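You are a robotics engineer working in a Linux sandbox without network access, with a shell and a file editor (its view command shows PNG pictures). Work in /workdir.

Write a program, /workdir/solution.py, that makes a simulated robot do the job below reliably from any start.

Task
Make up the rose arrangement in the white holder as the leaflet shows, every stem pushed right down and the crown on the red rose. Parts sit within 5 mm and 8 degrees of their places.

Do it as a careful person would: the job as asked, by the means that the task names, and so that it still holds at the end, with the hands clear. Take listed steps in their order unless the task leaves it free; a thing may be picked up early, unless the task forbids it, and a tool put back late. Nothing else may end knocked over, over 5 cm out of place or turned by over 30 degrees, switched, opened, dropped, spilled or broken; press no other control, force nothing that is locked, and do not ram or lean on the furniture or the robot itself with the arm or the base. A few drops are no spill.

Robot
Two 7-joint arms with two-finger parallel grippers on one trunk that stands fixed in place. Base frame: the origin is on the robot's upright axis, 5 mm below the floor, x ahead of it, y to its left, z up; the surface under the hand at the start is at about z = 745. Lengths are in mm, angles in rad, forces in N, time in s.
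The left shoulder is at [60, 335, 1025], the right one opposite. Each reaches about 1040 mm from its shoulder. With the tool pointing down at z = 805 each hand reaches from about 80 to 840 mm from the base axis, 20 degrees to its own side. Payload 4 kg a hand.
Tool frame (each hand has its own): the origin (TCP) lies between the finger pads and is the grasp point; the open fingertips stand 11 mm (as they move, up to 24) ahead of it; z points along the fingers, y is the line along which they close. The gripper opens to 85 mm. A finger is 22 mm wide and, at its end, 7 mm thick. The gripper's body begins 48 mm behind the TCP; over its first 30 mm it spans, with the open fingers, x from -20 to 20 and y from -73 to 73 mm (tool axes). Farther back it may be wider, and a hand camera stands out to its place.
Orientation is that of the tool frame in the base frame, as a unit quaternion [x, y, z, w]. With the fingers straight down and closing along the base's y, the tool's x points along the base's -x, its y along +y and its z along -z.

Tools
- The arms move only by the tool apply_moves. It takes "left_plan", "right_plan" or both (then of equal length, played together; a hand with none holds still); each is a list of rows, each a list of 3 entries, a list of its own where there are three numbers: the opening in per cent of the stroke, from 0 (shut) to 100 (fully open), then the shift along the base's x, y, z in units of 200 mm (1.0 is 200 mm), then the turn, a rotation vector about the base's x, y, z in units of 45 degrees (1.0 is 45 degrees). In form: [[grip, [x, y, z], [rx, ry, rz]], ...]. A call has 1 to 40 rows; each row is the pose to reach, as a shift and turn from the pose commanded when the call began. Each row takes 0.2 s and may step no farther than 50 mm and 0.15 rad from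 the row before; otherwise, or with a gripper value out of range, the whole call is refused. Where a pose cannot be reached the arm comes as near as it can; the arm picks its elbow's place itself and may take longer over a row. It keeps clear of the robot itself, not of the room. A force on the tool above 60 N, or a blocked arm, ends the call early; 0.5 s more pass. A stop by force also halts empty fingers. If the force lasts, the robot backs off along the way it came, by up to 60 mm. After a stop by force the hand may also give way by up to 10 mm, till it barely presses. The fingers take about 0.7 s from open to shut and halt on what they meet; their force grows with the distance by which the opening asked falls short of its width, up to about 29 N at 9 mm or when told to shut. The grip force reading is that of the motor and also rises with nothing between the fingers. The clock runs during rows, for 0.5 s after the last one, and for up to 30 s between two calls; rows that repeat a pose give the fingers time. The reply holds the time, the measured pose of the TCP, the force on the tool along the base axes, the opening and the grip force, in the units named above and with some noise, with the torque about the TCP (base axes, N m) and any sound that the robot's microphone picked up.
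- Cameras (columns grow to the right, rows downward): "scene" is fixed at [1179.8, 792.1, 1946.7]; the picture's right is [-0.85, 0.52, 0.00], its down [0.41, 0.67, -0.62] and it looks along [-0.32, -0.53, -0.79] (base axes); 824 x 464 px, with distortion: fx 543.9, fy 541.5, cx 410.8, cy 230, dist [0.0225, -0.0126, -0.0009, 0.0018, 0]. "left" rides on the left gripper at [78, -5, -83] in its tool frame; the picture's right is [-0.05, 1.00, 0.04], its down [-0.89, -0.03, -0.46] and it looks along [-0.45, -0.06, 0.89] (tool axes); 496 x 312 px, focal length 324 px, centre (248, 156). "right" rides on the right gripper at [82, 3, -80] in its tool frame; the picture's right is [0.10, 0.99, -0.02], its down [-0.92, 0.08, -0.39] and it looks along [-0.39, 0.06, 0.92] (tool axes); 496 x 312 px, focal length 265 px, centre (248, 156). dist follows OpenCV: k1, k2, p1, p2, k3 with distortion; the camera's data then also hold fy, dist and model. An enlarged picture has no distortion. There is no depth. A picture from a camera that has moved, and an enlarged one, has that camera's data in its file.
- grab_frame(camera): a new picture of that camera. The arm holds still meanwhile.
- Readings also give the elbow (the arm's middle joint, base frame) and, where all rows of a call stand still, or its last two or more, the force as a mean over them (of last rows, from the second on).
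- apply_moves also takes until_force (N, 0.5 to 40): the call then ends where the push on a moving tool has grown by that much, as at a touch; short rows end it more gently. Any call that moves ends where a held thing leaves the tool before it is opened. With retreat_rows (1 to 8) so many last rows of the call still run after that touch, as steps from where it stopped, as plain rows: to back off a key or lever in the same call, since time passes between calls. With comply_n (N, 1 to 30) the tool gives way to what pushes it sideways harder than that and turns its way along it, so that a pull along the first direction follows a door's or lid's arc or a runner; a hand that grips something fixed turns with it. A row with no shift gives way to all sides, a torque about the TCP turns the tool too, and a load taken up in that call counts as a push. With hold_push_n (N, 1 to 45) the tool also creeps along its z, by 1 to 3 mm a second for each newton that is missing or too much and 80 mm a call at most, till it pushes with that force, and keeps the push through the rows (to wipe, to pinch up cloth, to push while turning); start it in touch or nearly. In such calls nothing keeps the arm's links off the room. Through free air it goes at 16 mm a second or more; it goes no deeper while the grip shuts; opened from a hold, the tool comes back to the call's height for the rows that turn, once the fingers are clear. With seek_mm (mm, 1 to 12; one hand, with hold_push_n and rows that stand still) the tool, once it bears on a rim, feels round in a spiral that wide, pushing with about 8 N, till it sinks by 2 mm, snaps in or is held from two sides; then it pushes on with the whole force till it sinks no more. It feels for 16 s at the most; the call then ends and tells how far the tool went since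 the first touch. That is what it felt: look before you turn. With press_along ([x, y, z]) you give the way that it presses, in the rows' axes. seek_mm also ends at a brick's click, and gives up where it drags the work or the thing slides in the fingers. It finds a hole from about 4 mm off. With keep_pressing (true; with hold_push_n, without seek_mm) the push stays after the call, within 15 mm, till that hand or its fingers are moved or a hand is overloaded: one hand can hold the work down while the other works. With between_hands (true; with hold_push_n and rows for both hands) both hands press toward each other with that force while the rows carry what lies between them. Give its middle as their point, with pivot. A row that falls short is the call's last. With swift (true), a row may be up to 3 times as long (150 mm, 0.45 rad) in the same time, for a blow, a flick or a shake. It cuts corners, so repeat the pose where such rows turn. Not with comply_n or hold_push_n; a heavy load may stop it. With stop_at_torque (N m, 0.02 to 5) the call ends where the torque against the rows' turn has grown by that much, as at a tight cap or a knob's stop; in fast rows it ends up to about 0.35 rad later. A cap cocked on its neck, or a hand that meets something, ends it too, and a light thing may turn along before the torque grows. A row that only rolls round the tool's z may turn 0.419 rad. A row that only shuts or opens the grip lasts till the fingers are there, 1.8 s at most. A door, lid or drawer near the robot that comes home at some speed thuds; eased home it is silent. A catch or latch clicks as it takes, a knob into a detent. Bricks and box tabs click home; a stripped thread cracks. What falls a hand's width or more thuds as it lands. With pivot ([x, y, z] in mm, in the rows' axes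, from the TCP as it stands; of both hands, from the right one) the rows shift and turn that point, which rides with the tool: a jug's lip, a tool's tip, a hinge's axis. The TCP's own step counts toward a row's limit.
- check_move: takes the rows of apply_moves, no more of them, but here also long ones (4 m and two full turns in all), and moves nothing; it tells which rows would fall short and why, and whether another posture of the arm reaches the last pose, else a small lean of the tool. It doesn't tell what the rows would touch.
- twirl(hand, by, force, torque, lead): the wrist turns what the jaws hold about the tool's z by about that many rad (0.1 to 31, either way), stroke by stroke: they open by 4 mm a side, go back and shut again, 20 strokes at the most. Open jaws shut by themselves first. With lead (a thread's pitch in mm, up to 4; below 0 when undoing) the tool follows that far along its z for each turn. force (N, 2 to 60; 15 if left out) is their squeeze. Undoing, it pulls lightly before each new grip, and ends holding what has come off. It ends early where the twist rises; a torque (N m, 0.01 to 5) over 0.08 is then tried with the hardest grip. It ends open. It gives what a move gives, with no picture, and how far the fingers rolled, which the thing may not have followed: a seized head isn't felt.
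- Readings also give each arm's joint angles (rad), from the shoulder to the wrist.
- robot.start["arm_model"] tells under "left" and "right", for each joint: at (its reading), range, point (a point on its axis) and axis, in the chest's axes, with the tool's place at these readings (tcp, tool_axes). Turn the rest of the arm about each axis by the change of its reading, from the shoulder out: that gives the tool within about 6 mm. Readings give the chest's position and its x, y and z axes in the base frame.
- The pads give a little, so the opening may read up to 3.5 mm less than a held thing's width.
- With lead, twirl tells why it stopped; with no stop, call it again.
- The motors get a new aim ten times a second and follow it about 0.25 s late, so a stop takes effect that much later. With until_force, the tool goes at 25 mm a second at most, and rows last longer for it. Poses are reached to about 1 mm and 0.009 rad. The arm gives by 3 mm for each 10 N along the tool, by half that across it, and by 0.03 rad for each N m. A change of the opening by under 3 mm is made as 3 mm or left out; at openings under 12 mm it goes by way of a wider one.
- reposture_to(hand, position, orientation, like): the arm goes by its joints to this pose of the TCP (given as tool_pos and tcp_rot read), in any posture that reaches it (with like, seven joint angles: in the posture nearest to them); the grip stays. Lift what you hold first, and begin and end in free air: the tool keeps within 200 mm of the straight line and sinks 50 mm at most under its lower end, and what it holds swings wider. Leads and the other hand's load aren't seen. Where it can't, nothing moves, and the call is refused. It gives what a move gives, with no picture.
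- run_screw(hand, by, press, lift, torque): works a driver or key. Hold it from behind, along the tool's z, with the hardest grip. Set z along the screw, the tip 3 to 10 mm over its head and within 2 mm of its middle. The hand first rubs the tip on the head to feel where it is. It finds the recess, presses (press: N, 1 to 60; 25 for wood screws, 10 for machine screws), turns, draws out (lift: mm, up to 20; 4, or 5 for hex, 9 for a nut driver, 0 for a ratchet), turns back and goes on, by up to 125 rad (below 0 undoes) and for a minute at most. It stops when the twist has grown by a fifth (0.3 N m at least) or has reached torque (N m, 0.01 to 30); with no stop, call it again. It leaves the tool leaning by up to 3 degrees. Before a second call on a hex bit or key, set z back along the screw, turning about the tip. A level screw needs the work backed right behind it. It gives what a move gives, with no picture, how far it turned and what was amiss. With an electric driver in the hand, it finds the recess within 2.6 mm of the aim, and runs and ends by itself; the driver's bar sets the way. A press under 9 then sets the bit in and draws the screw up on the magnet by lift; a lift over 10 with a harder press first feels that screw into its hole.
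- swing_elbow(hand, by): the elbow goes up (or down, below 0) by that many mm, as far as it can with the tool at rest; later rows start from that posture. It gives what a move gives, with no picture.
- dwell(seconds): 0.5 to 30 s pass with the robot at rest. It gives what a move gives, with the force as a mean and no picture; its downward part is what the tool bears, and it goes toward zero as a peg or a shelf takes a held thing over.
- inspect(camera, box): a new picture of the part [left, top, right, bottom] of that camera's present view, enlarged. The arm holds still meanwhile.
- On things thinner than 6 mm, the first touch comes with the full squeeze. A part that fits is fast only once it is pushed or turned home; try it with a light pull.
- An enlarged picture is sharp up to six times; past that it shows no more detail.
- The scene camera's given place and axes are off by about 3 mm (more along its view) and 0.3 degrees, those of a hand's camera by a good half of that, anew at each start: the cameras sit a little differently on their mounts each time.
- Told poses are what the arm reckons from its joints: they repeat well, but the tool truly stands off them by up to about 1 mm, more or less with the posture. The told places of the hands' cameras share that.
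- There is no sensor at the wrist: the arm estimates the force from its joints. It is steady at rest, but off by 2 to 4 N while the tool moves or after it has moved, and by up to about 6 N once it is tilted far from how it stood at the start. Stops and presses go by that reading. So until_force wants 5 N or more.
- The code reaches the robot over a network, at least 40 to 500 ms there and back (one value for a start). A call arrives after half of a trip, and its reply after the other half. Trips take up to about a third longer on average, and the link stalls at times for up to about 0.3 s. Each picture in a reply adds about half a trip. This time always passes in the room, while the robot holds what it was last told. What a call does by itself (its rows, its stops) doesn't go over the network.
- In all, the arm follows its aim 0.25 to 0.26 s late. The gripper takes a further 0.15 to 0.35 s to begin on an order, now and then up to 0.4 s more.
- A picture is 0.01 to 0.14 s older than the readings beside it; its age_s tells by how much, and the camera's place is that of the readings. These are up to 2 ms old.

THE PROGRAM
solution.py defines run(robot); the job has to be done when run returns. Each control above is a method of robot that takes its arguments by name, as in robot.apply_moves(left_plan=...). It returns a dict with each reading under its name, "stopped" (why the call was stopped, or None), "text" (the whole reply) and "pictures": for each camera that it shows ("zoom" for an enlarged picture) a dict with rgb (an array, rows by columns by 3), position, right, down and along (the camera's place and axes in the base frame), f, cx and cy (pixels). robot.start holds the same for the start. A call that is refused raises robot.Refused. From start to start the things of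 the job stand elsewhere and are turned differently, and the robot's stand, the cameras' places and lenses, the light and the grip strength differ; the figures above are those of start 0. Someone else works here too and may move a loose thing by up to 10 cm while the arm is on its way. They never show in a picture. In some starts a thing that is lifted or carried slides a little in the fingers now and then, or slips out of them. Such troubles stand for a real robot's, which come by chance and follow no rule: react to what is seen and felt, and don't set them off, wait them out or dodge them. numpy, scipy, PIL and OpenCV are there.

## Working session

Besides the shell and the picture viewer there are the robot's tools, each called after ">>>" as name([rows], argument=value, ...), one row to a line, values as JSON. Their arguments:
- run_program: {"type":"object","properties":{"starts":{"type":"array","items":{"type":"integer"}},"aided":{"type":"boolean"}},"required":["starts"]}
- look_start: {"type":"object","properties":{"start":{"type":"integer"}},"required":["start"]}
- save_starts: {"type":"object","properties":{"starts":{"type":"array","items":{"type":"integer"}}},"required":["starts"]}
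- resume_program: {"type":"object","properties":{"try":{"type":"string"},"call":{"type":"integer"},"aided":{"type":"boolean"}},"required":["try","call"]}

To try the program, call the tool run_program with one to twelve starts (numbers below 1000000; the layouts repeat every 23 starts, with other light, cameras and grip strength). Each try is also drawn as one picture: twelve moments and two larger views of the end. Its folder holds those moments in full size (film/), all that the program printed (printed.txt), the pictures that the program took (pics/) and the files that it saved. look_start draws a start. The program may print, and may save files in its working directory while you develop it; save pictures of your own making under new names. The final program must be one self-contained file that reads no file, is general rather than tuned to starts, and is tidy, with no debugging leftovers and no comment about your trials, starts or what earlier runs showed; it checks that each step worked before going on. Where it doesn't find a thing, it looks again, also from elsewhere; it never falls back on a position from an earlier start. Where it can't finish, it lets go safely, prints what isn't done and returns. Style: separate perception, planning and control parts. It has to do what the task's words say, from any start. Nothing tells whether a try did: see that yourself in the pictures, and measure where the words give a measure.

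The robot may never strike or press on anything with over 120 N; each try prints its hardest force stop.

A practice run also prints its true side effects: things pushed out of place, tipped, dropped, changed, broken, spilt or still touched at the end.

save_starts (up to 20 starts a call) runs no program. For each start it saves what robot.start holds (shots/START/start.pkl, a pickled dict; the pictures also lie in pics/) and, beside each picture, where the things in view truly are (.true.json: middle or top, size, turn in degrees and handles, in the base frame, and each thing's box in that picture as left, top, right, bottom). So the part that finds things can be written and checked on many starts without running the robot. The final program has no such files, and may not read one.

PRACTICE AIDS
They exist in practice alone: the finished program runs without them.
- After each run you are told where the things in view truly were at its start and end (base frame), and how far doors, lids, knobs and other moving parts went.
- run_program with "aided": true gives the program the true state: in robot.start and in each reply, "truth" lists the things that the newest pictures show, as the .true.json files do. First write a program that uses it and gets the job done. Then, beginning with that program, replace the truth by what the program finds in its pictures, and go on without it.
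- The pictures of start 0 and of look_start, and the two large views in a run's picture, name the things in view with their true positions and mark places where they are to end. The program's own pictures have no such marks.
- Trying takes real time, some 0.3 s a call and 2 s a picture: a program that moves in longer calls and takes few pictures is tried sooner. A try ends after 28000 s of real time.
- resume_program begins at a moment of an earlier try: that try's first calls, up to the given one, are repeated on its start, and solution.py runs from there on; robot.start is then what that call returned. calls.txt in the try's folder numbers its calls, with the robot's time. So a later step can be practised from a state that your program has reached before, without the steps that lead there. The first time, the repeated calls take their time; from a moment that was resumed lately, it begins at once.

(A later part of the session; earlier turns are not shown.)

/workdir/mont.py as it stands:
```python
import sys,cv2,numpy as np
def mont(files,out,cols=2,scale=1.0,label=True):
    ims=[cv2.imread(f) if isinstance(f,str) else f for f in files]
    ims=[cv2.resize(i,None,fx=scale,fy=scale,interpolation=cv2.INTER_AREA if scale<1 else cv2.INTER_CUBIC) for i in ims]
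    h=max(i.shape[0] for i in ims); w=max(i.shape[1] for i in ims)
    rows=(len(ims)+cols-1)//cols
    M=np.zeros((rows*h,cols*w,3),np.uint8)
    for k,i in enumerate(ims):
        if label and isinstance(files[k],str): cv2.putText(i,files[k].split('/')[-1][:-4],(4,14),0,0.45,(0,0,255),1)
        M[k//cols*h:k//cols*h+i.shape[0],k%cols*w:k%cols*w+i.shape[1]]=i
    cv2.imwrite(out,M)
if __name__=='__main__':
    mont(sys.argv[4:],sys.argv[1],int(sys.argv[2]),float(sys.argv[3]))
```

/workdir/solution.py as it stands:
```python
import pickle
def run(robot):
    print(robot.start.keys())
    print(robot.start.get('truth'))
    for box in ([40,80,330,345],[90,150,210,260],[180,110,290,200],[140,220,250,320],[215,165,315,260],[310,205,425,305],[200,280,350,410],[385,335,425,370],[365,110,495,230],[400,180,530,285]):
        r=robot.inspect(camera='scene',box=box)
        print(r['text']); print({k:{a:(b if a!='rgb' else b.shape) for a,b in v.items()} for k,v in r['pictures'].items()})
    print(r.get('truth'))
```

View /workdir/viz/a.png

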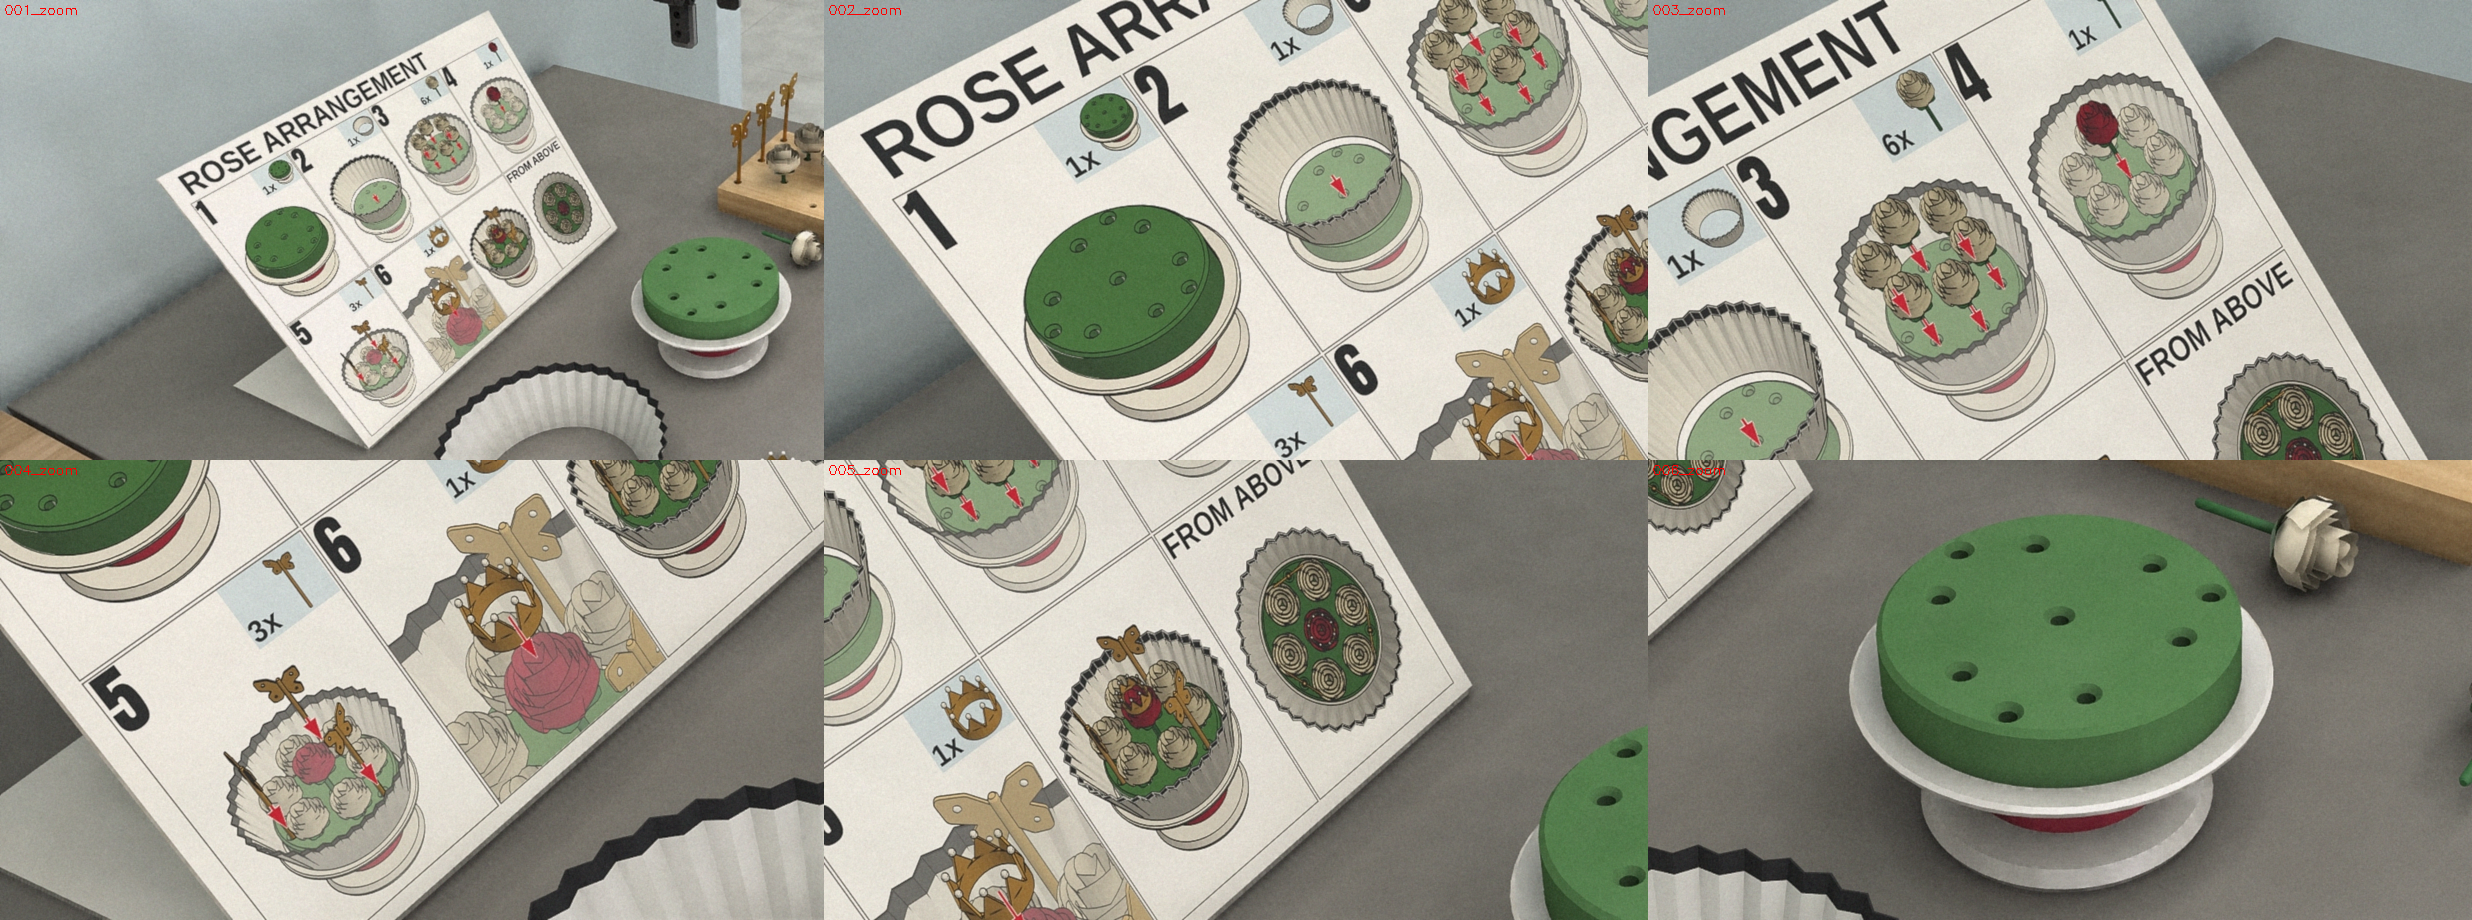

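View /workdir/viz/b.png

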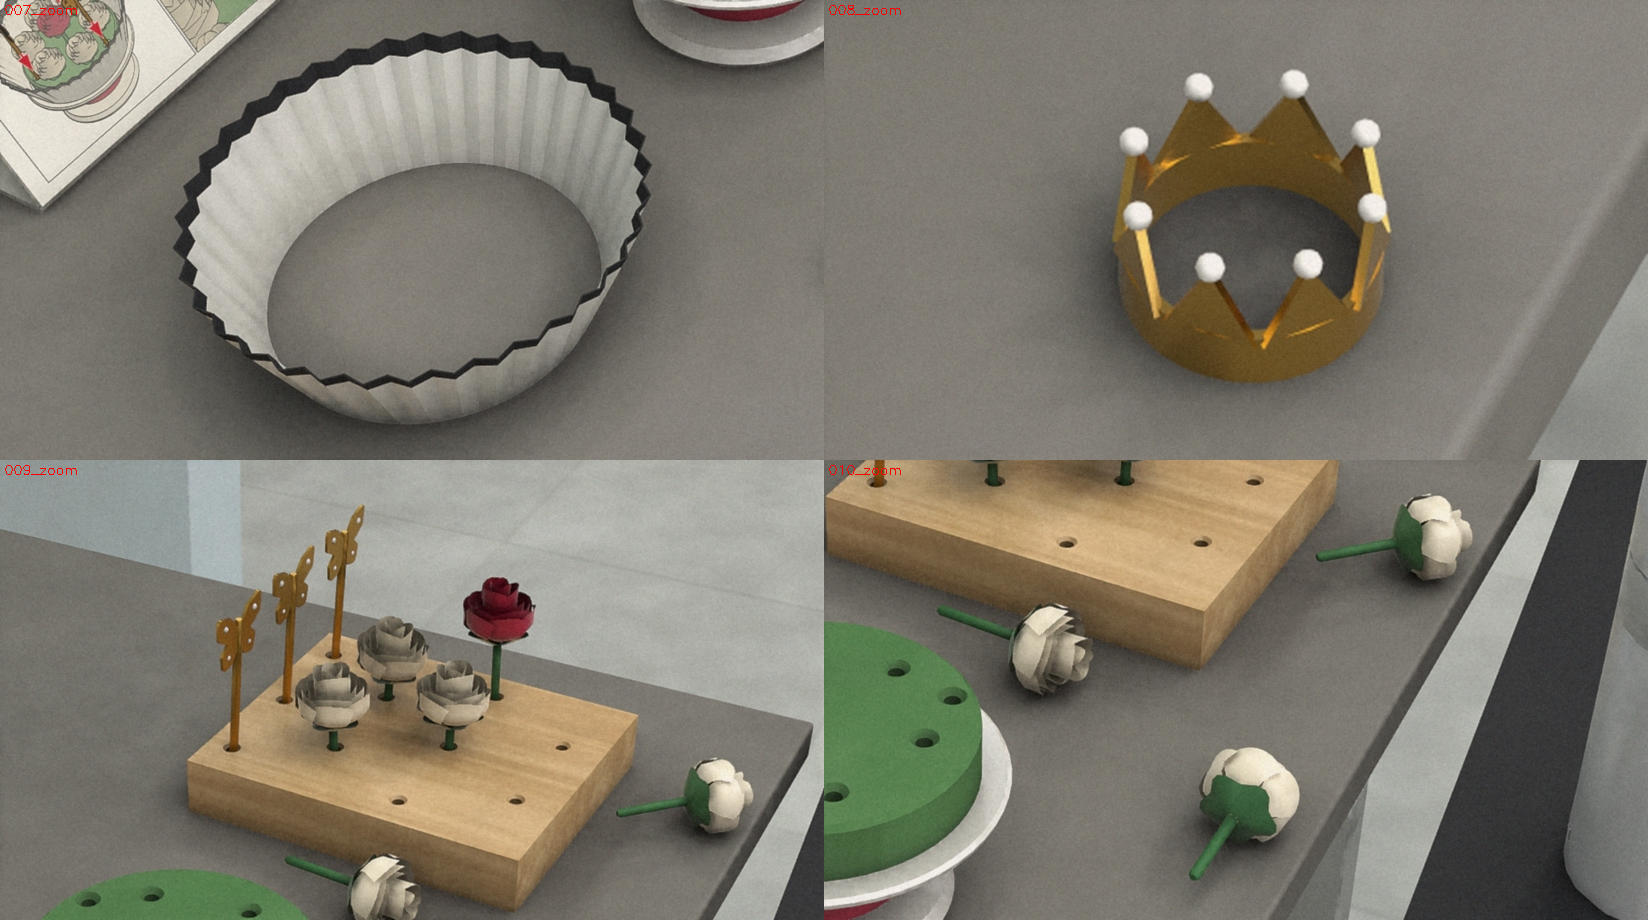

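```bash
cd /workdir; mkdir -p exp; cat > exp/base.py <<'E'
import numpy as np, time, pickle
from scipy.spatial.transform import Rotation as Rot
def unit(v):
    v=np.asarray(v,float); return v/np.linalg.norm(v)
def frame(z,x):
    z=unit(z); x=unit(np.asarray(x,float)-z*np.dot(x,z)); return np.column_stack([x,np.cross(z,x),z])
class B:
    def __init__(s,robot):
        s.r=robot; s.last=dict(robot.start); s.grip={h:(100 if robot.start[h+'_width']>80 else 0) for h in('left','right')}
    def up(s,r):
        s.last.update(r); return r
    def pose(s,h):
        return np.array(s.last[h+'_tool_pos']),Rot.from_quat(s.last[h+'_tcp_rot']).as_matrix()
    def rows(s,h,p,R=None,step=40,astep=.13):
        p0,R0=s.pose(h); d=np.asarray(p,float)-p0
        w=np.zeros(3) if R is None else Rot.from_matrix(R@R0.T).as_rotvec()
        n=int(min(40,max(1,np.ceil(np.linalg.norm(d)/step),np.ceil(np.linalg.norm(w)/astep))))
        return [[s.grip[h],list(d*k/n/200),list(w*k/n/(np.pi/4))] for k in range(1,n+1)]
    def go(s,h,p,R=None,step=40,astep=.13,**kw):
        t=time.time()
        r=s.up(s.r.apply_moves(**{h+'_plan':s.rows(h,p,R,step,astep)},**kw))
        p1,R1=s.pose(h)
        print('go',h,np.round(p,1),'err',np.round(p1-p,1),None if R is None else np.round(Rot.from_matrix(R@R1.T).as_rotvec(),3),'q',r[h+'_joint angles'],'el',r[h+'_elbow'],'F',r[h+'_ft_force'],'w',r[h+'_width'],r['stopped'],'%.1fs'%(time.time()-t))
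        return r
    def jaw(s,h,mm):
        s.grip[h]=float(np.clip(mm/85*100,0,100))
        r=s.up(s.r.apply_moves(**{h+'_plan':[[s.grip[h],[0,0,0],[0,0,0]]]*3}))
        print('jaw',h,mm,r[h+'_width'],r[h+'_grip_force'],r[h+'_ft_force'],r['stopped'])
        return r
    def rep(s,h,p,R,like=None):
        t=time.time()
        kw={} if like is None else {'like':list(like)}
        r=s.up(s.r.reposture_to(hand=h,position=list(map(float,p)),orientation=list(Rot.from_matrix(R).as_quat()),**kw))
        p1,R1=s.pose(h)
        print('rep',h,np.round(p,1),'err',np.round(p1-p,1),'q',r[h+'_joint angles'],'el',r[h+'_elbow'],r['stopped'],'%.1fs'%(time.time()-t))
        return r
E
cat > exp/e1.py <<'E'
def run(robot):
    b=B(robot)
    r=b.go('right',[450,-150,1100]); print(r['text']); print(r.keys(), r['pictures'].keys())
    D=frame([0,0,-1],[-1,0,0])
    r=robot.check_move(right_plan=b.rows('right',[900,-150,1000])); print(r['text']); print({k:v for k,v in r.items() if k!='text'})
    r=robot.check_move(right_plan=b.rows('right',[500,-150,1000])); print(r['text']); print({k:v for k,v in r.items() if k!='text'})
    # left looks at the right gripper
    R=frame([0,-np.cos(.47),-np.sin(.47)],[0,0,-1])
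    b.rep('left',[450,250,1230],R)
    t=time.time(); r=robot.grab_frame(camera='left'); print(r['text'],time.time()-t, r.keys())
    for a in (45,90,135,180):
        b.go('right',[450,-150,1100],Rot.from_euler('z',-a,degrees=True).as_matrix()@D)
        if a in(90,180):
            robot.grab_frame(camera='left')
            robot.inspect(camera='left',box=[148,130,348,260])
    for w in (55,20,0):
        b.jaw('right',w); robot.inspect(camera='left',box=[148,130,348,260])
    robot.grab_frame(camera='scene')
E
cat exp/base.py exp/e1.py > solution.py
```

```text
(no output)
```

>>> run_program(starts=[0], aided=true)

```text
start 0: the program ran to its end; ended at 28 s after 20 calls; force stops 0; side effects: none; picture: runs/005_start0/film.png
truly, at the start (base frame, mm): flower holder middle [701.0, 57.0, 795.0], turned -56.0 degrees; pleated frill middle [858.0, 329.0, 778.0], turned -150.0 degrees; cream stem rose middle [396.0, -123.0, 767.0], turned 24.0 degrees; cream stem rose middle [409.0, -306.0, 767.0], turned -133.0 degrees; cream stem rose middle [658.0, -44.0, 783.0], turned 163.0 degrees; cream stem rose middle [581.0, -195.0, 795.0], turned 162.0 degrees; cream stem rose middle [651.0, -195.0, 795.0], turned -63.0 degrees; cream stem rose middle [619.0, -256.0, 795.0], turned -6.0 degrees; red stem rose middle [548.0, -259.0, 808.0], turned -111.0 degrees; butterfly pick middle [720.0, -192.0, 818.0], turned -118.0 degrees; butterfly pick middle [688.0, -253.0, 818.0], turned -118.0 degrees; butterfly pick middle [656.0, -313.0, 818.0], turned -118.0 degrees; little crown middle [727.0, 223.0, 756.0], turned -138.0 degrees; stem block middle [599.0, -206.0, 764.0], turned -118.0 degrees
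truly, at the end (base frame, mm): flower holder middle [701.0, 57.0, 795.0], turned -56.0 degrees; pleated frill middle [858.0, 329.0, 778.0], turned -150.0 degrees; cream stem rose middle [396.0, -123.0, 767.0], turned 24.0 degrees; cream stem rose middle [409.0, -306.0, 767.0], turned -133.0 degrees; cream stem rose middle [581.0, -195.0, 795.0], turned 162.0 degrees; cream stem rose middle [651.0, -195.0, 795.0], turned -63.0 degrees; cream stem rose middle [619.0, -256.0, 795.0], turned -6.0 degrees; red stem rose middle [548.0, -259.0, 808.0], turned -111.0 degrees; butterfly pick middle [720.0, -192.0, 818.0], turned -118.0 degrees; butterfly pick middle [688.0, -253.0, 818.0], turned -118.0 degrees; butterfly pick middle [656.0, -313.0, 818.0], turned -118.0 degrees; little crown middle [727.0, 223.0, 756.0], turned -138.0 degrees; stem block middle [599.0, -206.0, 764.0], turned -118.0 degrees
'size': [44.0, 44.0, 89.0], 'yaw': 163.0, 'tilt': 137, 'foot_top_z': [732.0, 834.0]}, {'name': 'cream stem rose', 'centre': [581.0, -195.0, 795.0], 'size': [44.0, 44.0, 89.0], 'yaw': 162.0, 'tilt': 5, 'foot_top_z': [748.0, 842.0]}, {'name': 'cream stem rose', 'centre': [651.0, -195.0, 795.0], 'size': [44.0, 44.0, 89.0], 'yaw': -63.0, 'tilt': 2, 'foot_top_z': [750.0, 841.0]}, {'name': 'cream stem rose', 'centre': [619.0, -256.0, 795.0], 'size': [44.0, 44.0, 89.0], 'yaw': -6.0, 'tilt': 2, 'foot_top_z': [750.0, 841.0]}, {'name': 'red stem rose', 'centre': [548.0, -259.0, 808.0], 'size': [44.0, 44.0, 114.0], 'yaw': -111.0, 'tilt': 3, 'foot_top_z': [750.0, 865.0]}, {'name': 'butterfly pick', 'centre': [720.0, -192.0, 818.0], 'size': [49.0, 5.0, 134.0], 'yaw': -118.0, 'tilt': 3, 'foot_top_z': [751.0, 885.0]}, {'name': 'butterfly pick', 'centre': [688.0, -253.0, 818.0], 'size':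 [49.0, 5.0, 134.0], 'yaw': -118.0, 'tilt': 3, 'foot_top_z': [751.0, 885.0]}, {'name': 'butterfly pick', 'centre': [656.0, -313.0, 818.0], 'size': [49.0, 5.0, 134.0], 'yaw': -118.0, 'tilt': 3, 'foot_top_z': [751.0, 885.0]}, {'name': 'little crown', 'centre': [727.0, 223.0, 756.0], 'size': [36.0, 36.0, 21.0], 'yaw': -138.0, 'tilt': 0, 'foot_top_z': [745.0, 766.0]}, {'name': 'stem block', 'centre': [599.0, -206.0, 764.0], 'size': [189.0, 227.0, 38.0], 'yaw': -118.0, 'tilt': 0, 'foot_top_z': [745.0, 783.0]}], 'pictures': {}}
rep left [ 450  250 1230] err [-0.1 -0.3 -0.4] q [-0.937, 0.389, -0.703, 1.424, -0.813, 1.709, -1.325] el [147.1, 460.0, 1416.1] None 5.7s
taken 1.177595615386963 dict_keys(['stopped', 'text', 'taken', 'truth', 'pictures'])
go right [ 450 -150 1100] err [-0.4 -0.4  0.1] [ 0.001 -0.003 -0.001] q [-0.068, 0.367, -0.75, 1.333, 0.246, 1.538, 1.702] el [206.2, -347.1, 1418.9] F [-0.4, 1.4, 1.4] w 85.2 None 1.0s
go right [ 450 -150 1100] err [-0.2 -0.2  0.3] [-0.     0.003  0.003] q [0.035, 0.33, -0.576, 1.342, 0.18, 1.52, 0.972] el [193.1, -332.0, 1424.0] F [-1.0, 0.8, 1.1] w 85.2 None 1.0s
go right [ 450 -150 1100] err [0.4 0.  0.1] [-0.001 -0.003 -0.   ] q [0.138, 0.312, -0.419, 1.339, 0.126, 1.518, 0.241] el [186.9, -317.8, 1426.0] F [0.4, 0.8, -0.2] w 85.2 None 1.0s
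go right [ 450 -150 1100] err [ 0.4 -0.2  0. ] [0.004 0.002 0.004] q [0.237, 0.295, -0.274, 1.346, 0.082, 1.51, -0.51] el [178.9, -307.0, 1428.1] F [-0.2, 0.4, 0.2] w 85.2 None 1.3s
jaw right 55 55.2 0.1 [-0.1, 0.4, 0.2] None
jaw right 20 20.4 0.1 [-0.1, 0.3, 0.3] None
jaw right 0 0.0 22.1 [-0.1, 0.3, 0.1] None
```

```bash
cd /workdir; cut -c1-900 runs/005_start0/printed.txt; ls runs/005_start0/pics/*.png
```

```text
go right [ 450 -150 1100] err [-0.1  0.6 -0.6] None q [-0.166, 0.417, -0.941, 1.332, 0.333, 1.559, 2.405] el [222.0, -365.1, 1412.2] F [0.2, -0.5, -0.2] w 85.2 None 0.6s
time: 1.1
left_tool_pos: [422.8, 180.5, 1115.0]
left_tcp_rot: [0.0, 1.0, 0.0, 0.0]
left_ft_force: [0.3, -0.4, 0.3]
left_ft_torque: [0.07, 0.01, 0.11]
left_width: 85.2
left_grip_force: 0.0
left_joint angles: [-0.045, 0.23, -0.565, 1.412, 0.122, 1.534, 2.628]
left_elbow: [152.3, 341.1, 1435.1]
right_tool_pos: [449.9, -149.4, 1099.4]
right_tcp_rot: [0.0, 1.0, -0.001, -0.001]
right_ft_force: [0.2, -0.5, -0.2]
right_ft_torque: [0.02, -0.06, -0.04]
right_width: 85.2
right_grip_force: 0.1
right_joint angles: [-0.166, 0.417, -0.941, 1.332, 0.333, 1.559, 2.405]
right_elbow: [222.0, -365.1, 1412.2]
right joints allow a turn about the tool's z of: [5.76, -1.222]
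chest position: [0.0, -0.0, 1024.9]
chest axes: [[1.0, 0.0001, 0.0], [-0.0001, 1.0, 0.0], [0.0, 0.0, 1.0]]
dict_keys(['stopped', 'text', 'time', 'left_tool_pos', 'left_tcp_rot', 'left_ft_force', 'left_ft_torque', 'left_width', 'left_grip_force', 'left_joint angles', 'left_elbow', 'right_tool_pos', 'right_tcp_rot', 'right_ft_force', 'right_ft_torque', 'right_width', 'right_grip_force', 'right_joint angles', 'right_elbow', "right joints allow a turn about the tool's z of", 'chest position', 'chest axes', 'truth', 'pictures']) dict_keys([])
right hand would fall short: row 7, 8, 9, 10, 11, 12 (row 7: joint 4 at its end (1 is at the shoulder); short by 21.0 mm and 0.0 rad; no clear posture reaches the last pose from here)
{'stopped': None, 'right hand would fall short': 'row 7, 8, 9, 10, 11, 12 (row 7: joint 4 at its end (1 is at the shoulder); short by 21.0 mm and 0.0 rad; no clear posture reaches the last pose from here)', 'truth': [{'name': 'flower holder', 'centre': [701.0, 57.0, 795.0], 'size': [180.0, 180.0, 99.0], 'yaw': -56.0, 'tilt': 0, 'foot_top_z': [745.0, 844.0]}, {'name': 'pleated frill', 'centre': [858.0, 329.0, 778.0], 'size': [218.0, 218.0, 66.0], 'yaw': -150.0, 'tilt': 0, 'foot_top_z': [745.0, 811.0]}, {'name': 'cream stem rose', 'centre': [396.0, -123.0, 767.0], 'size': [44.0, 44.0, 89.0], 'yaw': 24.0, 'tilt': 90, 'foot_top_z': [745.0, 790.0]}, {'name': 'cream stem rose', 'centre': [409.0, -306.0, 767.0], 'size': [44.0, 44.0, 89.0], 'yaw': -133.0, 'tilt': 90, 'foot_top_z': [739.0, 794.0]}, {'name': 'cream stem rose', 'centre': [658.0, -44.0, 783.0], 'size': [44.0, 44.0, 89.0], 'yaw': 163
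every row is in reach
{'stopped': None, 'every row is in reach': '', 'truth': [{'name': 'flower holder', 'centre': [701.0, 57.0, 795.0], 'size': [180.0, 180.0, 99.0], 'yaw': -56.0, 'tilt': 0, 'foot_top_z': [745.0, 844.0]}, {'name': 'pleated frill', 'centre': [858.0, 329.0, 778.0], 'size': [218.0, 218.0, 66.0], 'yaw': -150.0, 'tilt': 0, 'foot_top_z': [745.0, 811.0]}, {'name': 'cream stem rose', 'centre': [396.0, -123.0, 767.0], 'size': [44.0, 44.0, 89.0], 'yaw': 24.0, 'tilt': 90, 'foot_top_z': [745.0, 790.0]}, {'name': 'cream stem rose', 'centre': [409.0, -306.0, 767.0], 'size': [44.0, 44.0, 89.0], 'yaw': -133.0, 'tilt': 90, 'foot_top_z': [739.0, 794.0]}, {'name': 'cream stem rose', 'centre': [658.0, -44.0, 783.0], 'size': [44.0, 44.0, 89.0], 'yaw': 163.0, 'tilt': 137, 'foot_top_z': [732.0, 834.0]}, {'name': 'cream stem rose', 'centre': [581.0, -195.0, 795.0], 'size': [44.0, 44.0, 89.0], 'yaw': 162.0, 'tilt': 
rep left [ 450  250 1230] err [-0.1 -0.3 -0.4] q [-0.937, 0.389, -0.703, 1.424, -0.813, 1.709, -1.325] el [147.1, 460.0, 1416.1] None 5.7s
taken 1.177595615386963 dict_keys(['stopped', 'text', 'taken', 'truth', 'pictures'])
go right [ 450 -150 1100] err [-0.4 -0.4  0.1] [ 0.001 -0.003 -0.001] q [-0.068, 0.367, -0.75, 1.333, 0.246, 1.538, 1.702] el [206.2, -347.1, 1418.9] F [-0.4, 1.4, 1.4] w 85.2 None 1.0s
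go right [ 450 -150 1100] err [-0.2 -0.2  0.3] [-0.     0.003  0.003] q [0.035, 0.33, -0.576, 1.342, 0.18, 1.52, 0.972] el [193.1, -332.0, 1424.0] F [-1.0, 0.8, 1.1] w 85.2 None 1.0s
go right [ 450 -150 1100] err [0.4 0.  0.1] [-0.001 -0.003 -0.   ] q [0.138, 0.312, -0.419, 1.339, 0.126, 1.518, 0.241] el [186.9, -317.8, 1426.0] F [0.4, 0.8, -0.2] w 85.2 None 1.0s
go right [ 450 -150 1100] err [ 0.4 -0.2  0. ] [0.004 0.002 0.004] q [0.237, 0.295, -0.274, 1.346, 0.082, 1.51, -0.51] el [178.9, -307.0, 1428.1] F [-0.2, 0.4, 0.2] w 85.2 None 1.3s
jaw right 55 55.2 0.1 [-0.1, 0.4, 0.2] None
jaw right 20 20.4 0.1 [-0.1, 0.3, 0.3] None
jaw right 0 0.0 22.1 [-0.1, 0.3, 0.1] None
runs/005_start0/pics/000_left.png
runs/005_start0/pics/000_right.png
runs/005_start0/pics/000_scene.png
runs/005_start0/pics/006_left.png
runs/005_start0/pics/009_left.png
runs/005_start0/pics/010_zoom.png
runs/005_start0/pics/014_left.png
runs/005_start0/pics/015_zoom.png
runs/005_start0/pics/017_zoom.png
runs/005_start0/pics/020_zoom.png
runs/005_start0/pics/022_zoom.png
runs/005_start0/pics/023_scene.png
```

```bash
cd /workdir; P=runs/005_start0/pics; python3 mont.py viz/a.png 3 1.3 $P/006_left.png $P/009_left.png $P/014_left.png $P/010_zoom.png $P/015_zoom.png $P/017_zoom.png $P/020_zoom.png $P/022_zoom.png; cat $P/010_zoom.json; python3 -c "
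import cv2; print(cv2.imread('$P/010_zoom.png').shape)"
```

```text
{"position": [444.2, 359.5, 1198.6], "right": [0.9974, -0.0649, 0.0303], "down": [-0.0302, 0.0026, 0.9996], "along": [-0.065, -0.9979, 0.0007], "f": 777.1, "cx": 248.0, "cy": 62.4, "age_s": 0.097}(312, 496, 3)
```

View /workdir/viz/a.png

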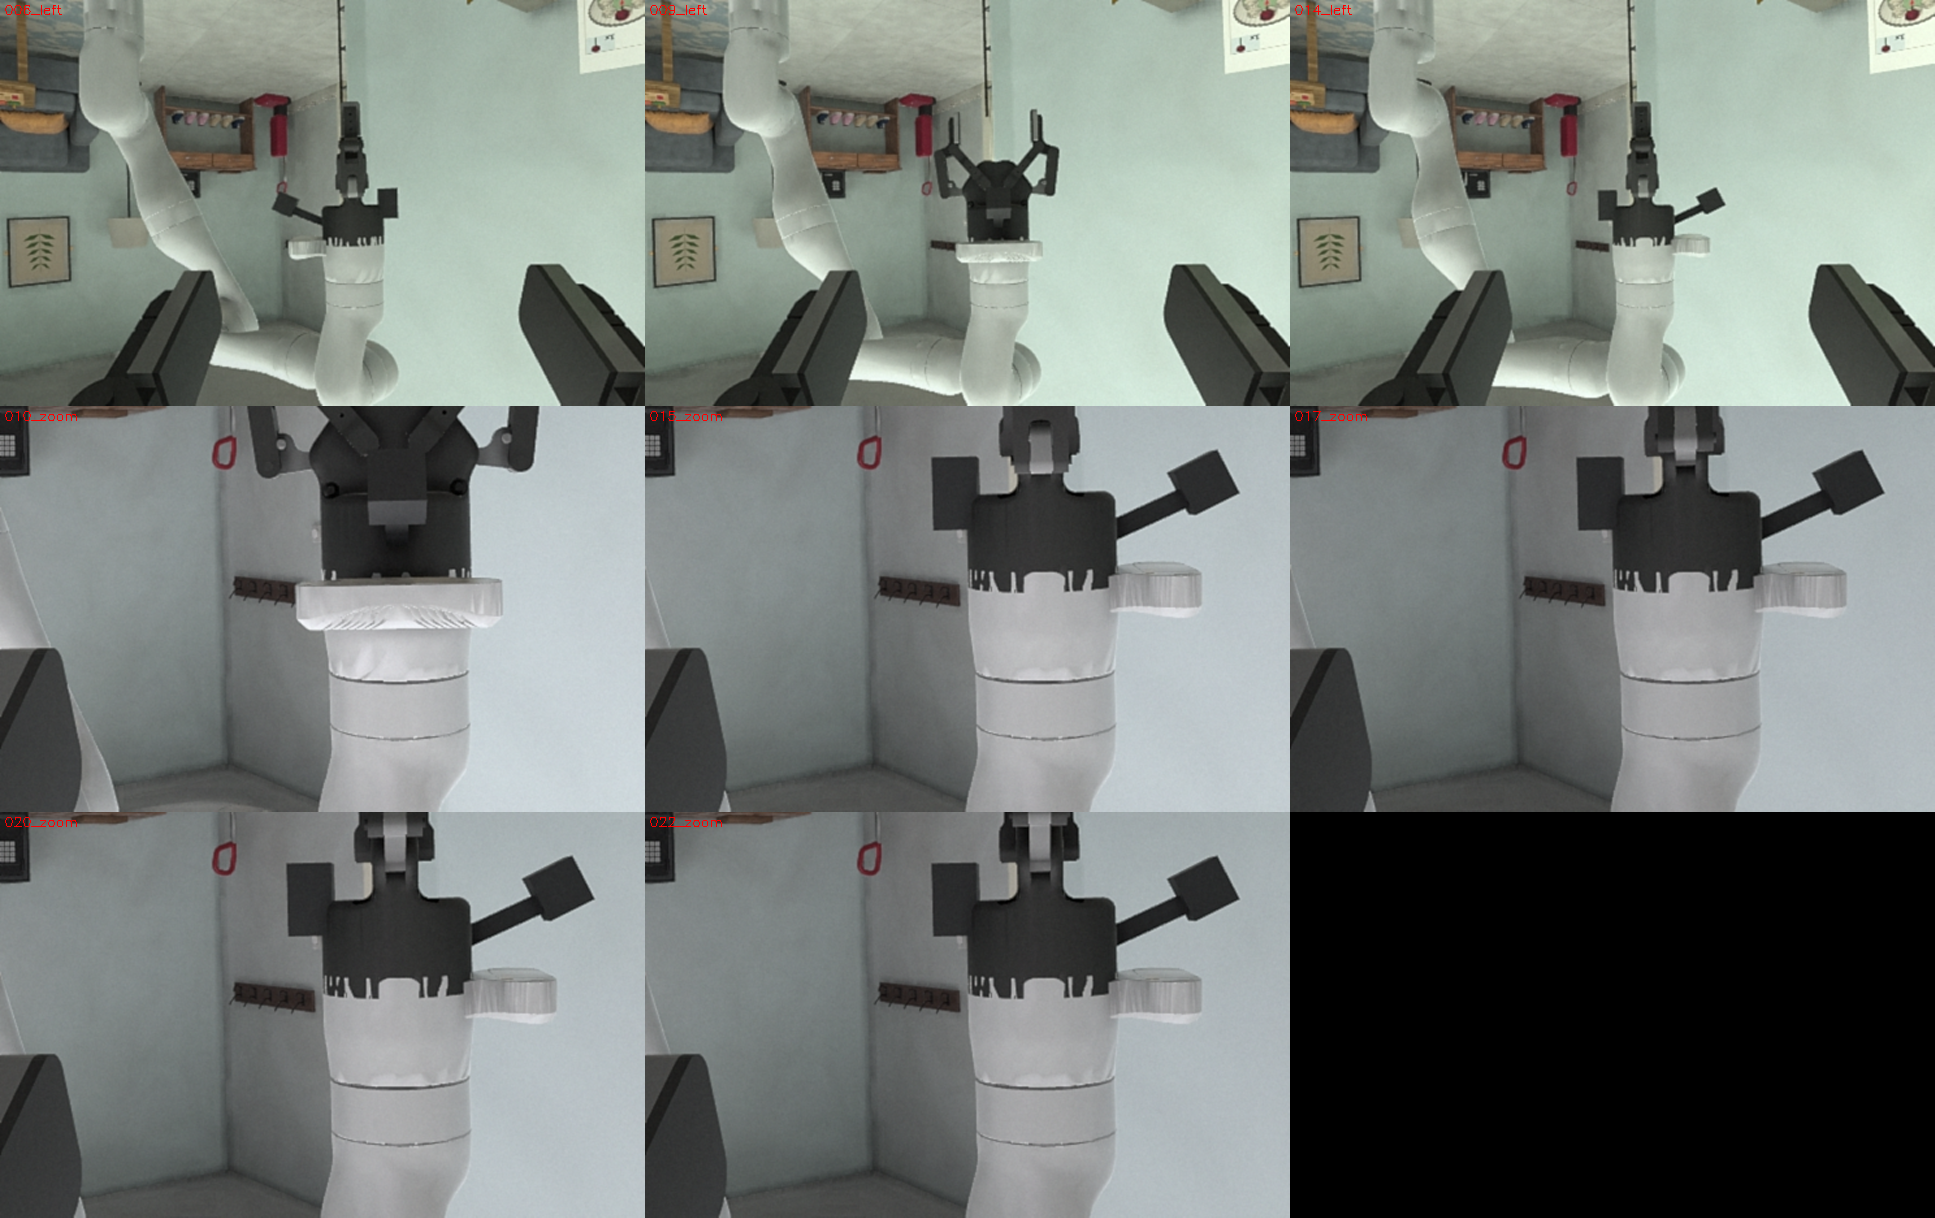

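```bash
cd /workdir; cat >> exp/base.py <<'E'
def cam_mount(start,h):
    p=start['pictures'][h]; t=np.array(start[h+'_tool_pos']); R=Rot.from_quat(start[h+'_tcp_rot']).as_matrix()
    return R.T@(p['position']-t), R.T@np.column_stack([p['right'],p['down'],p['along']]), p['f']
def zoom(b,mounts,h,P,rad):
    if h=='scene':
        p=mounts['scene']; c=p['position']; C=np.column_stack([p['right'],p['down'],p['along']]); f=p['f']; cx,cy=p['cx'],p['cy']; W,H=824,464
    else:
        t,R=b.pose(h); m,M,f=mounts[h]; c=t+R@m; C=R@M; cx,cy=248,156; W,H=496,312
    q=C.T@(np.asarray(P,float)-c); u=cx+f*q[0]/q[2]; v=cy+f*q[1]/q[2]; r=f*rad/q[2]
    box=[max(0,u-r),max(0,v-r),min(W,u+r),min(H,v+r)]
    return b.r.inspect(camera=h,box=[int(x) for x in box])
def campose(mounts,h,eye,target,down):
    m,M,f=mounts[h]; a=unit(np.asarray(target,float)-eye); d=unit(np.asarray(down,float)-a*np.dot(down,a)); C=np.column_stack([np.cross(d,a),d,a])
    R=Rot.from_matrix(C@M.T).as_matrix(); return np.asarray(eye,float)-R@m,R
def show(r,*names):
    for t in r.get('truth',[]):
        if any(n in t['name'] for n in names): print('   T',t['name'],t['centre'],'yaw',t['yaw'],'tilt',t['tilt'],t['foot_top_z'])
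def az(d): return np.array([np.cos(np.radians(d)),np.sin(np.radians(d)),0])
E
cat > exp/e2.py <<'E'
def run(robot):
    b=B(robot); M={h:cam_mount(robot.start,h) for h in('left','right')}; M['scene']=robot.start['pictures']['scene']
    pickle.dump({k:(v if k!='scene' else {a:c for a,c in v.items() if a!='rgb'}) for k,v in M.items()},open('mounts.pkl','wb'))
    show(robot.start,'')
    T=robot.start['truth']
    H=np.array([530,117,842.])
    b.go('left',[380,450,1100])
    for a in (0,-90,-180):
        p,R=campose(M,'right',H+[0,0,260],H,az(a)); b.go('right',p,R); zoom(b,M,'right',H,100)
    p,R=campose(M,'right',H+[0,0,260],H,az(-90)); b.go('right',p,R)
    Bk=np.array([494,-99,779.])
    p,R=campose(M,'right',Bk+[0,0,330],Bk,az(9)); b.go('right',p,R); zoom(b,M,'right',Bk,125); robot.grab_frame(camera='right')
    S=np.array([450,-20,1000.])
    p,R=campose(M,'left',S+[0,300,0],S,[0,0,-1]); b.rep('left',p,R)
    ro=[t for t in T if t['name'].startswith('cream') and t['tilt']<10]; ro.sort(key=lambda t:t['centre'][0]); c=np.array(ro[0]['centre']); top=ro[0]['foot_top_z'][1]
    R=frame([0,0,-1],-az(9))
    b.jaw('right',60); b.go('right',[c[0],c[1],top+50],R); zoom(b,M,'right',[c[0],c[1],top-20],50); b.go('right',[c[0],c[1],top-15],R,step=15); b.jaw('right',0)
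    b.go('right',[c[0],c[1],top+60],R,step=15); r=robot.grab_frame(camera='right'); show(r,'cream')
    b.go('right',S+[0,0,30],frame([0,0,-1],az(90))); r=zoom(b,M,'left',S,55); show(r,'cream')
    b.go('right',S+[0,0,30],frame([0,0,-1],az(180))); r=zoom(b,M,'left',S,55); show(r,'cream')
    b.go('right',[c[0],c[1],top+60],R); b.go('right',[c[0],c[1],top-15],R,step=8,until_force=6); b.jaw('right',60); b.go('right',[c[0],c[1],top+100],R)
    bu=[t for t in T if t['name'].startswith('butt')][1]; c=np.array(bu['centre']); top=bu['foot_top_z'][1]
    R=frame([0,0,-1],az(bu['yaw']-90))
    b.go('right',[c[0],c[1],top+50],R); zoom(b,M,'right',[c[0],c[1],top-20],50); b.jaw('right',62); b.go('right',[c[0],c[1],top-8],R,step=15); b.jaw('right',45); r=robot.grab_frame(camera='right'); show(r,'butt')
    b.go('right',[c[0],c[1],top+60],R,step=15); r=robot.grab_frame(camera='right'); show(r,'butt')
    b.go('right',[c[0],c[1],1060],R)
    b.go('right',S+[0,0,60],frame([0,0,-1],az(90))); r=zoom(b,M,'left',S,80); show(r,'butt'); zoom(b,M,'left',S+[0,0,55],30)
    b.go('right',S+[0,0,60],frame([0,0,-1],az(180))); r=zoom(b,M,'left',S,80); show(r,'butt')
E
cat exp/base.py exp/e2.py > solution.py
```

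```text
(no output)
```

>>> run_program(starts=[1], aided=true)

```text
start 1: the program crashed; ended at 22 s after 12 calls; force stops 0; side effects: none; picture: runs/006_start1/film.png
truly, at the start (base frame, mm): flower holder middle [530.0, 117.0, 791.0], turned -50.0 degrees; pleated frill middle [460.0, 409.0, 775.0], turned -118.0 degrees; cream stem rose middle [400.0, -77.0, 792.0], turned 99.0 degrees; cream stem rose middle [384.0, -165.0, 783.0], turned 128.0 degrees; cream stem rose middle [460.0, -32.0, 792.0], turned -148.0 degrees; cream stem rose middle [472.0, -105.0, 792.0], turned -96.0 degrees; cream stem rose middle [528.0, -54.0, 792.0], turned -63.0 degrees; cream stem rose middle [588.0, -248.0, 763.0], turned -101.0 degrees; red stem rose middle [458.0, -272.0, 763.0], turned -91.0 degrees; butterfly pick middle [583.0, -11.0, 816.0], turned -81.0 degrees; butterfly pick middle [594.0, -80.0, 816.0], turned -81.0 degrees; butterfly pick middle [605.0, -149.0, 816.0], turned -81.0 degrees; little crown middle [343.0, 134.0, 751.0], turned -75.0 degrees; stem block middle [494.0, -99.0, 760.0], turned -81.0 degrees
truly, at the end (base frame, mm): flower holder middle [530.0, 117.0, 791.0], turned -50.0 degrees; pleated frill middle [460.0, 409.0, 775.0], turned -118.0 degrees; cream stem rose middle [400.0, -77.0, 792.0], turned 99.0 degrees; cream stem rose middle [384.0, -165.0, 783.0], turned 128.0 degrees; cream stem rose middle [460.0, -32.0, 792.0], turned -148.0 degrees; cream stem rose middle [472.0, -105.0, 792.0], turned -96.0 degrees; cream stem rose middle [528.0, -54.0, 792.0], turned -63.0 degrees; cream stem rose middle [588.0, -248.0, 763.0], turned -101.0 degrees; red stem rose middle [458.0, -272.0, 763.0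], turned -91.0 degrees; butterfly pick middle [583.0, -11.0, 816.0], turned -81.0 degrees; butterfly pick middle [594.0, -80.0, 816.0], turned -81.0 degrees; butterfly pick middle [605.0, -149.0, 816.0], turned -81.0 degrees; little crown middle [343.0, 134.0, 751.0], turned -75.0 degrees; stem block middle [494.0, -99.0, 760.0], turned -81.0 degrees; rose arrangement leaflet middle [862.0, 82.0, 874.0], turned -60.0 degrees
0]
   T red stem rose [458.0, -272.0, 763.0] yaw -91.0 tilt 90 [741.0, 786.0]
   T butterfly pick [583.0, -11.0, 816.0] yaw -81.0 tilt 3 [746.0, 885.0]
   T butterfly pick [594.0, -80.0, 816.0] yaw -81.0 tilt 3 [746.0, 885.0]
   T butterfly pick [605.0, -149.0, 816.0] yaw -81.0 tilt 3 [746.0, 885.0]
   T little crown [343.0, 134.0, 751.0] yaw -75.0 tilt 0 [741.0, 762.0]
   T stem block [494.0, -99.0, 760.0] yaw -81.0 tilt 0 [741.0, 779.0]
go left [ 380  450 1100] err [0.  0.3 0.2] None q [-1.449, 0.393, -1.531, 1.585, 0.389, 1.541, 3.058] el [67.0, 485.1, 1416.0] F [0.6, 0.1, 0.7] w 85.2 None 1.3s
go right [555.1 118.  993.5] err [ -19.6 -111.2   13.7] [-0.003  0.175  0.007] q [0.485, 1.049, -0.258, 0.337, 0.021, 2.051, 2.515] el [384.9, -164.9, 1235.9] F [0.0, -0.1, -0.2] w 85.2 None 1.7s
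go right [531.   91.9 993.5] err [ 0.1  0.3 -0.2] [-0.003 -0.004  0.   ] q [0.433, 0.637, -0.145, 1.274, -0.433, 1.007, 1.243] el [288.9, -229.9, 1364.1] F [1.6, -1.4, 1.7] w 85.2 None 1.5s
go right [504.9 116.  993.5] err [-0.2  0.3 -0. ] [ 0.003 -0.003  0.001] q [1.426, 0.689, 0.808, 1.349, -0.131, 0.902, -0.757] el [106.0, -63.0, 1347.0] F [-0.9, -0.3, 0.3] w 85.2 None 1.5s
go right [531.   91.9 993.5] err [ 0.1 -0.9  0.1] [-0.     0.004 -0.   ] q [0.428, 0.632, -0.154, 1.281, -0.422, 0.998, 1.241] el [287.9, -231.9, 1364.9] F [-1.4, 0.6, -0.2] w 85.2 None 1.7s
go right [ 518.7  -94.1 1000.5] err [ 2.6 19.5 -0. ] [-0.01   0.01   0.189] q [0.33, 0.981, -0.222, 0.571, -0.075, 2.047, 2.616] el [392.2, -221.9, 1260.0] F [-2.9, 0.6, 1.5] w 85.2 None 1.7s
Traceback (most recent call last):
  File "solution.py", line 68, in run
    p,R=campose(M,'left',S+[0,300,0],S,[0,0,-1]); b.rep('left',p,R)
                                                  ~~~~~^^^^^^^^^^^^
  File "solution.py", line 33, in rep
    r=s.up(s.r.reposture_to(hand=h,position=list(map(float,p)),orientation=list(Rot.from_matrix(R).as_quat()),**kw))
           ~~~~~~~~~~~~~~~~^^^^^^^^^^^^^^^^^^^^^^^^^^^^^^^^^^^^^^^^^^^^^^^^^^^^^^^^^^^^^^^^^^^^^^^^^^^^^^^^^^^^^^^^
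Refused: it found no way there; nothing moved
```

```bash
cd /workdir; D=$(ls -d runs/*|tail -1); cut -c1-900 $D/printed.txt | sed 's/ q \[[^]]*\] el \[[^]]*\]//' | head -42; ls $D; python3 mont.py viz/a.png 4 1 $(ls $D/pics/*.png | grep -v 000_)
```

```text
   T flower holder [530.0, 117.0, 791.0] yaw -50.0 tilt 0 [741.0, 842.0]
   T pleated frill [460.0, 409.0, 775.0] yaw -118.0 tilt 0 [741.0, 808.0]
   T cream stem rose [400.0, -77.0, 792.0] yaw 99.0 tilt 2 [745.0, 839.0]
   T cream stem rose [384.0, -165.0, 783.0] yaw 128.0 tilt 41 [730.0, 835.0]
   T cream stem rose [460.0, -32.0, 792.0] yaw -148.0 tilt 3 [745.0, 839.0]
   T cream stem rose [472.0, -105.0, 792.0] yaw -96.0 tilt 5 [744.0, 839.0]
   T cream stem rose [528.0, -54.0, 792.0] yaw -63.0 tilt 4 [744.0, 840.0]
   T cream stem rose [588.0, -248.0, 763.0] yaw -101.0 tilt 90 [741.0, 786.0]
   T red stem rose [458.0, -272.0, 763.0] yaw -91.0 tilt 90 [741.0, 786.0]
   T butterfly pick [583.0, -11.0, 816.0] yaw -81.0 tilt 3 [746.0, 885.0]
   T butterfly pick [594.0, -80.0, 816.0] yaw -81.0 tilt 3 [746.0, 885.0]
   T butterfly pick [605.0, -149.0, 816.0] yaw -81.0 tilt 3 [746.0, 885.0]
   T little crown [343.0, 134.0, 751.0] yaw -75.0 tilt 0 [741.0, 762.0]
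   T stem block [494.0, -99.0, 760.0] yaw -81.0 tilt 0 [741.0, 779.0]
go left [ 380  450 1100] err [0.  0.3 0.2] None F [0.6, 0.1, 0.7] w 85.2 None 1.3s
go right [555.1 118.  993.5] err [ -19.6 -111.2   13.7] [-0.003  0.175  0.007] F [0.0, -0.1, -0.2] w 85.2 None 1.7s
go right [531.   91.9 993.5] err [ 0.1  0.3 -0.2] [-0.003 -0.004  0.   ] F [1.6, -1.4, 1.7] w 85.2 None 1.5s
go right [504.9 116.  993.5] err [-0.2  0.3 -0. ] [ 0.003 -0.003  0.001] F [-0.9, -0.3, 0.3] w 85.2 None 1.5s
go right [531.   91.9 993.5] err [ 0.1 -0.9  0.1] [-0.     0.004 -0.   ] F [-1.4, 0.6, -0.2] w 85.2 None 1.7s
go right [ 518.7  -94.1 1000.5] err [ 2.6 19.5 -0. ] [-0.01   0.01   0.189] F [-2.9, 0.6, 1.5] w 85.2 None 1.7s
Traceback (most recent call last):
  File "solution.py", line 68, in run
    p,R=campose(M,'left',S+[0,300,0],S,[0,0,-1]); b.rep('left',p,R)
                                                  ~~~~~^^^^^^^^^^^^
  File "solution.py", line 33, in rep
    r=s.up(s.r.reposture_to(hand=h,position=list(map(float,p)),orientation=list(Rot.from_matrix(R).as_quat()),**kw))
           ~~~~~~~~~~~~~~~~^^^^^^^^^^^^^^^^^^^^^^^^^^^^^^^^^^^^^^^^^^^^^^^^^^^^^^^^^^^^^^^^^^^^^^^^^^^^^^^^^^^^^^^^
Refused: it found no way there; nothing moved
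calls.txt
film
film.png
mounts.pkl
pics
printed.txt
solution.py
```

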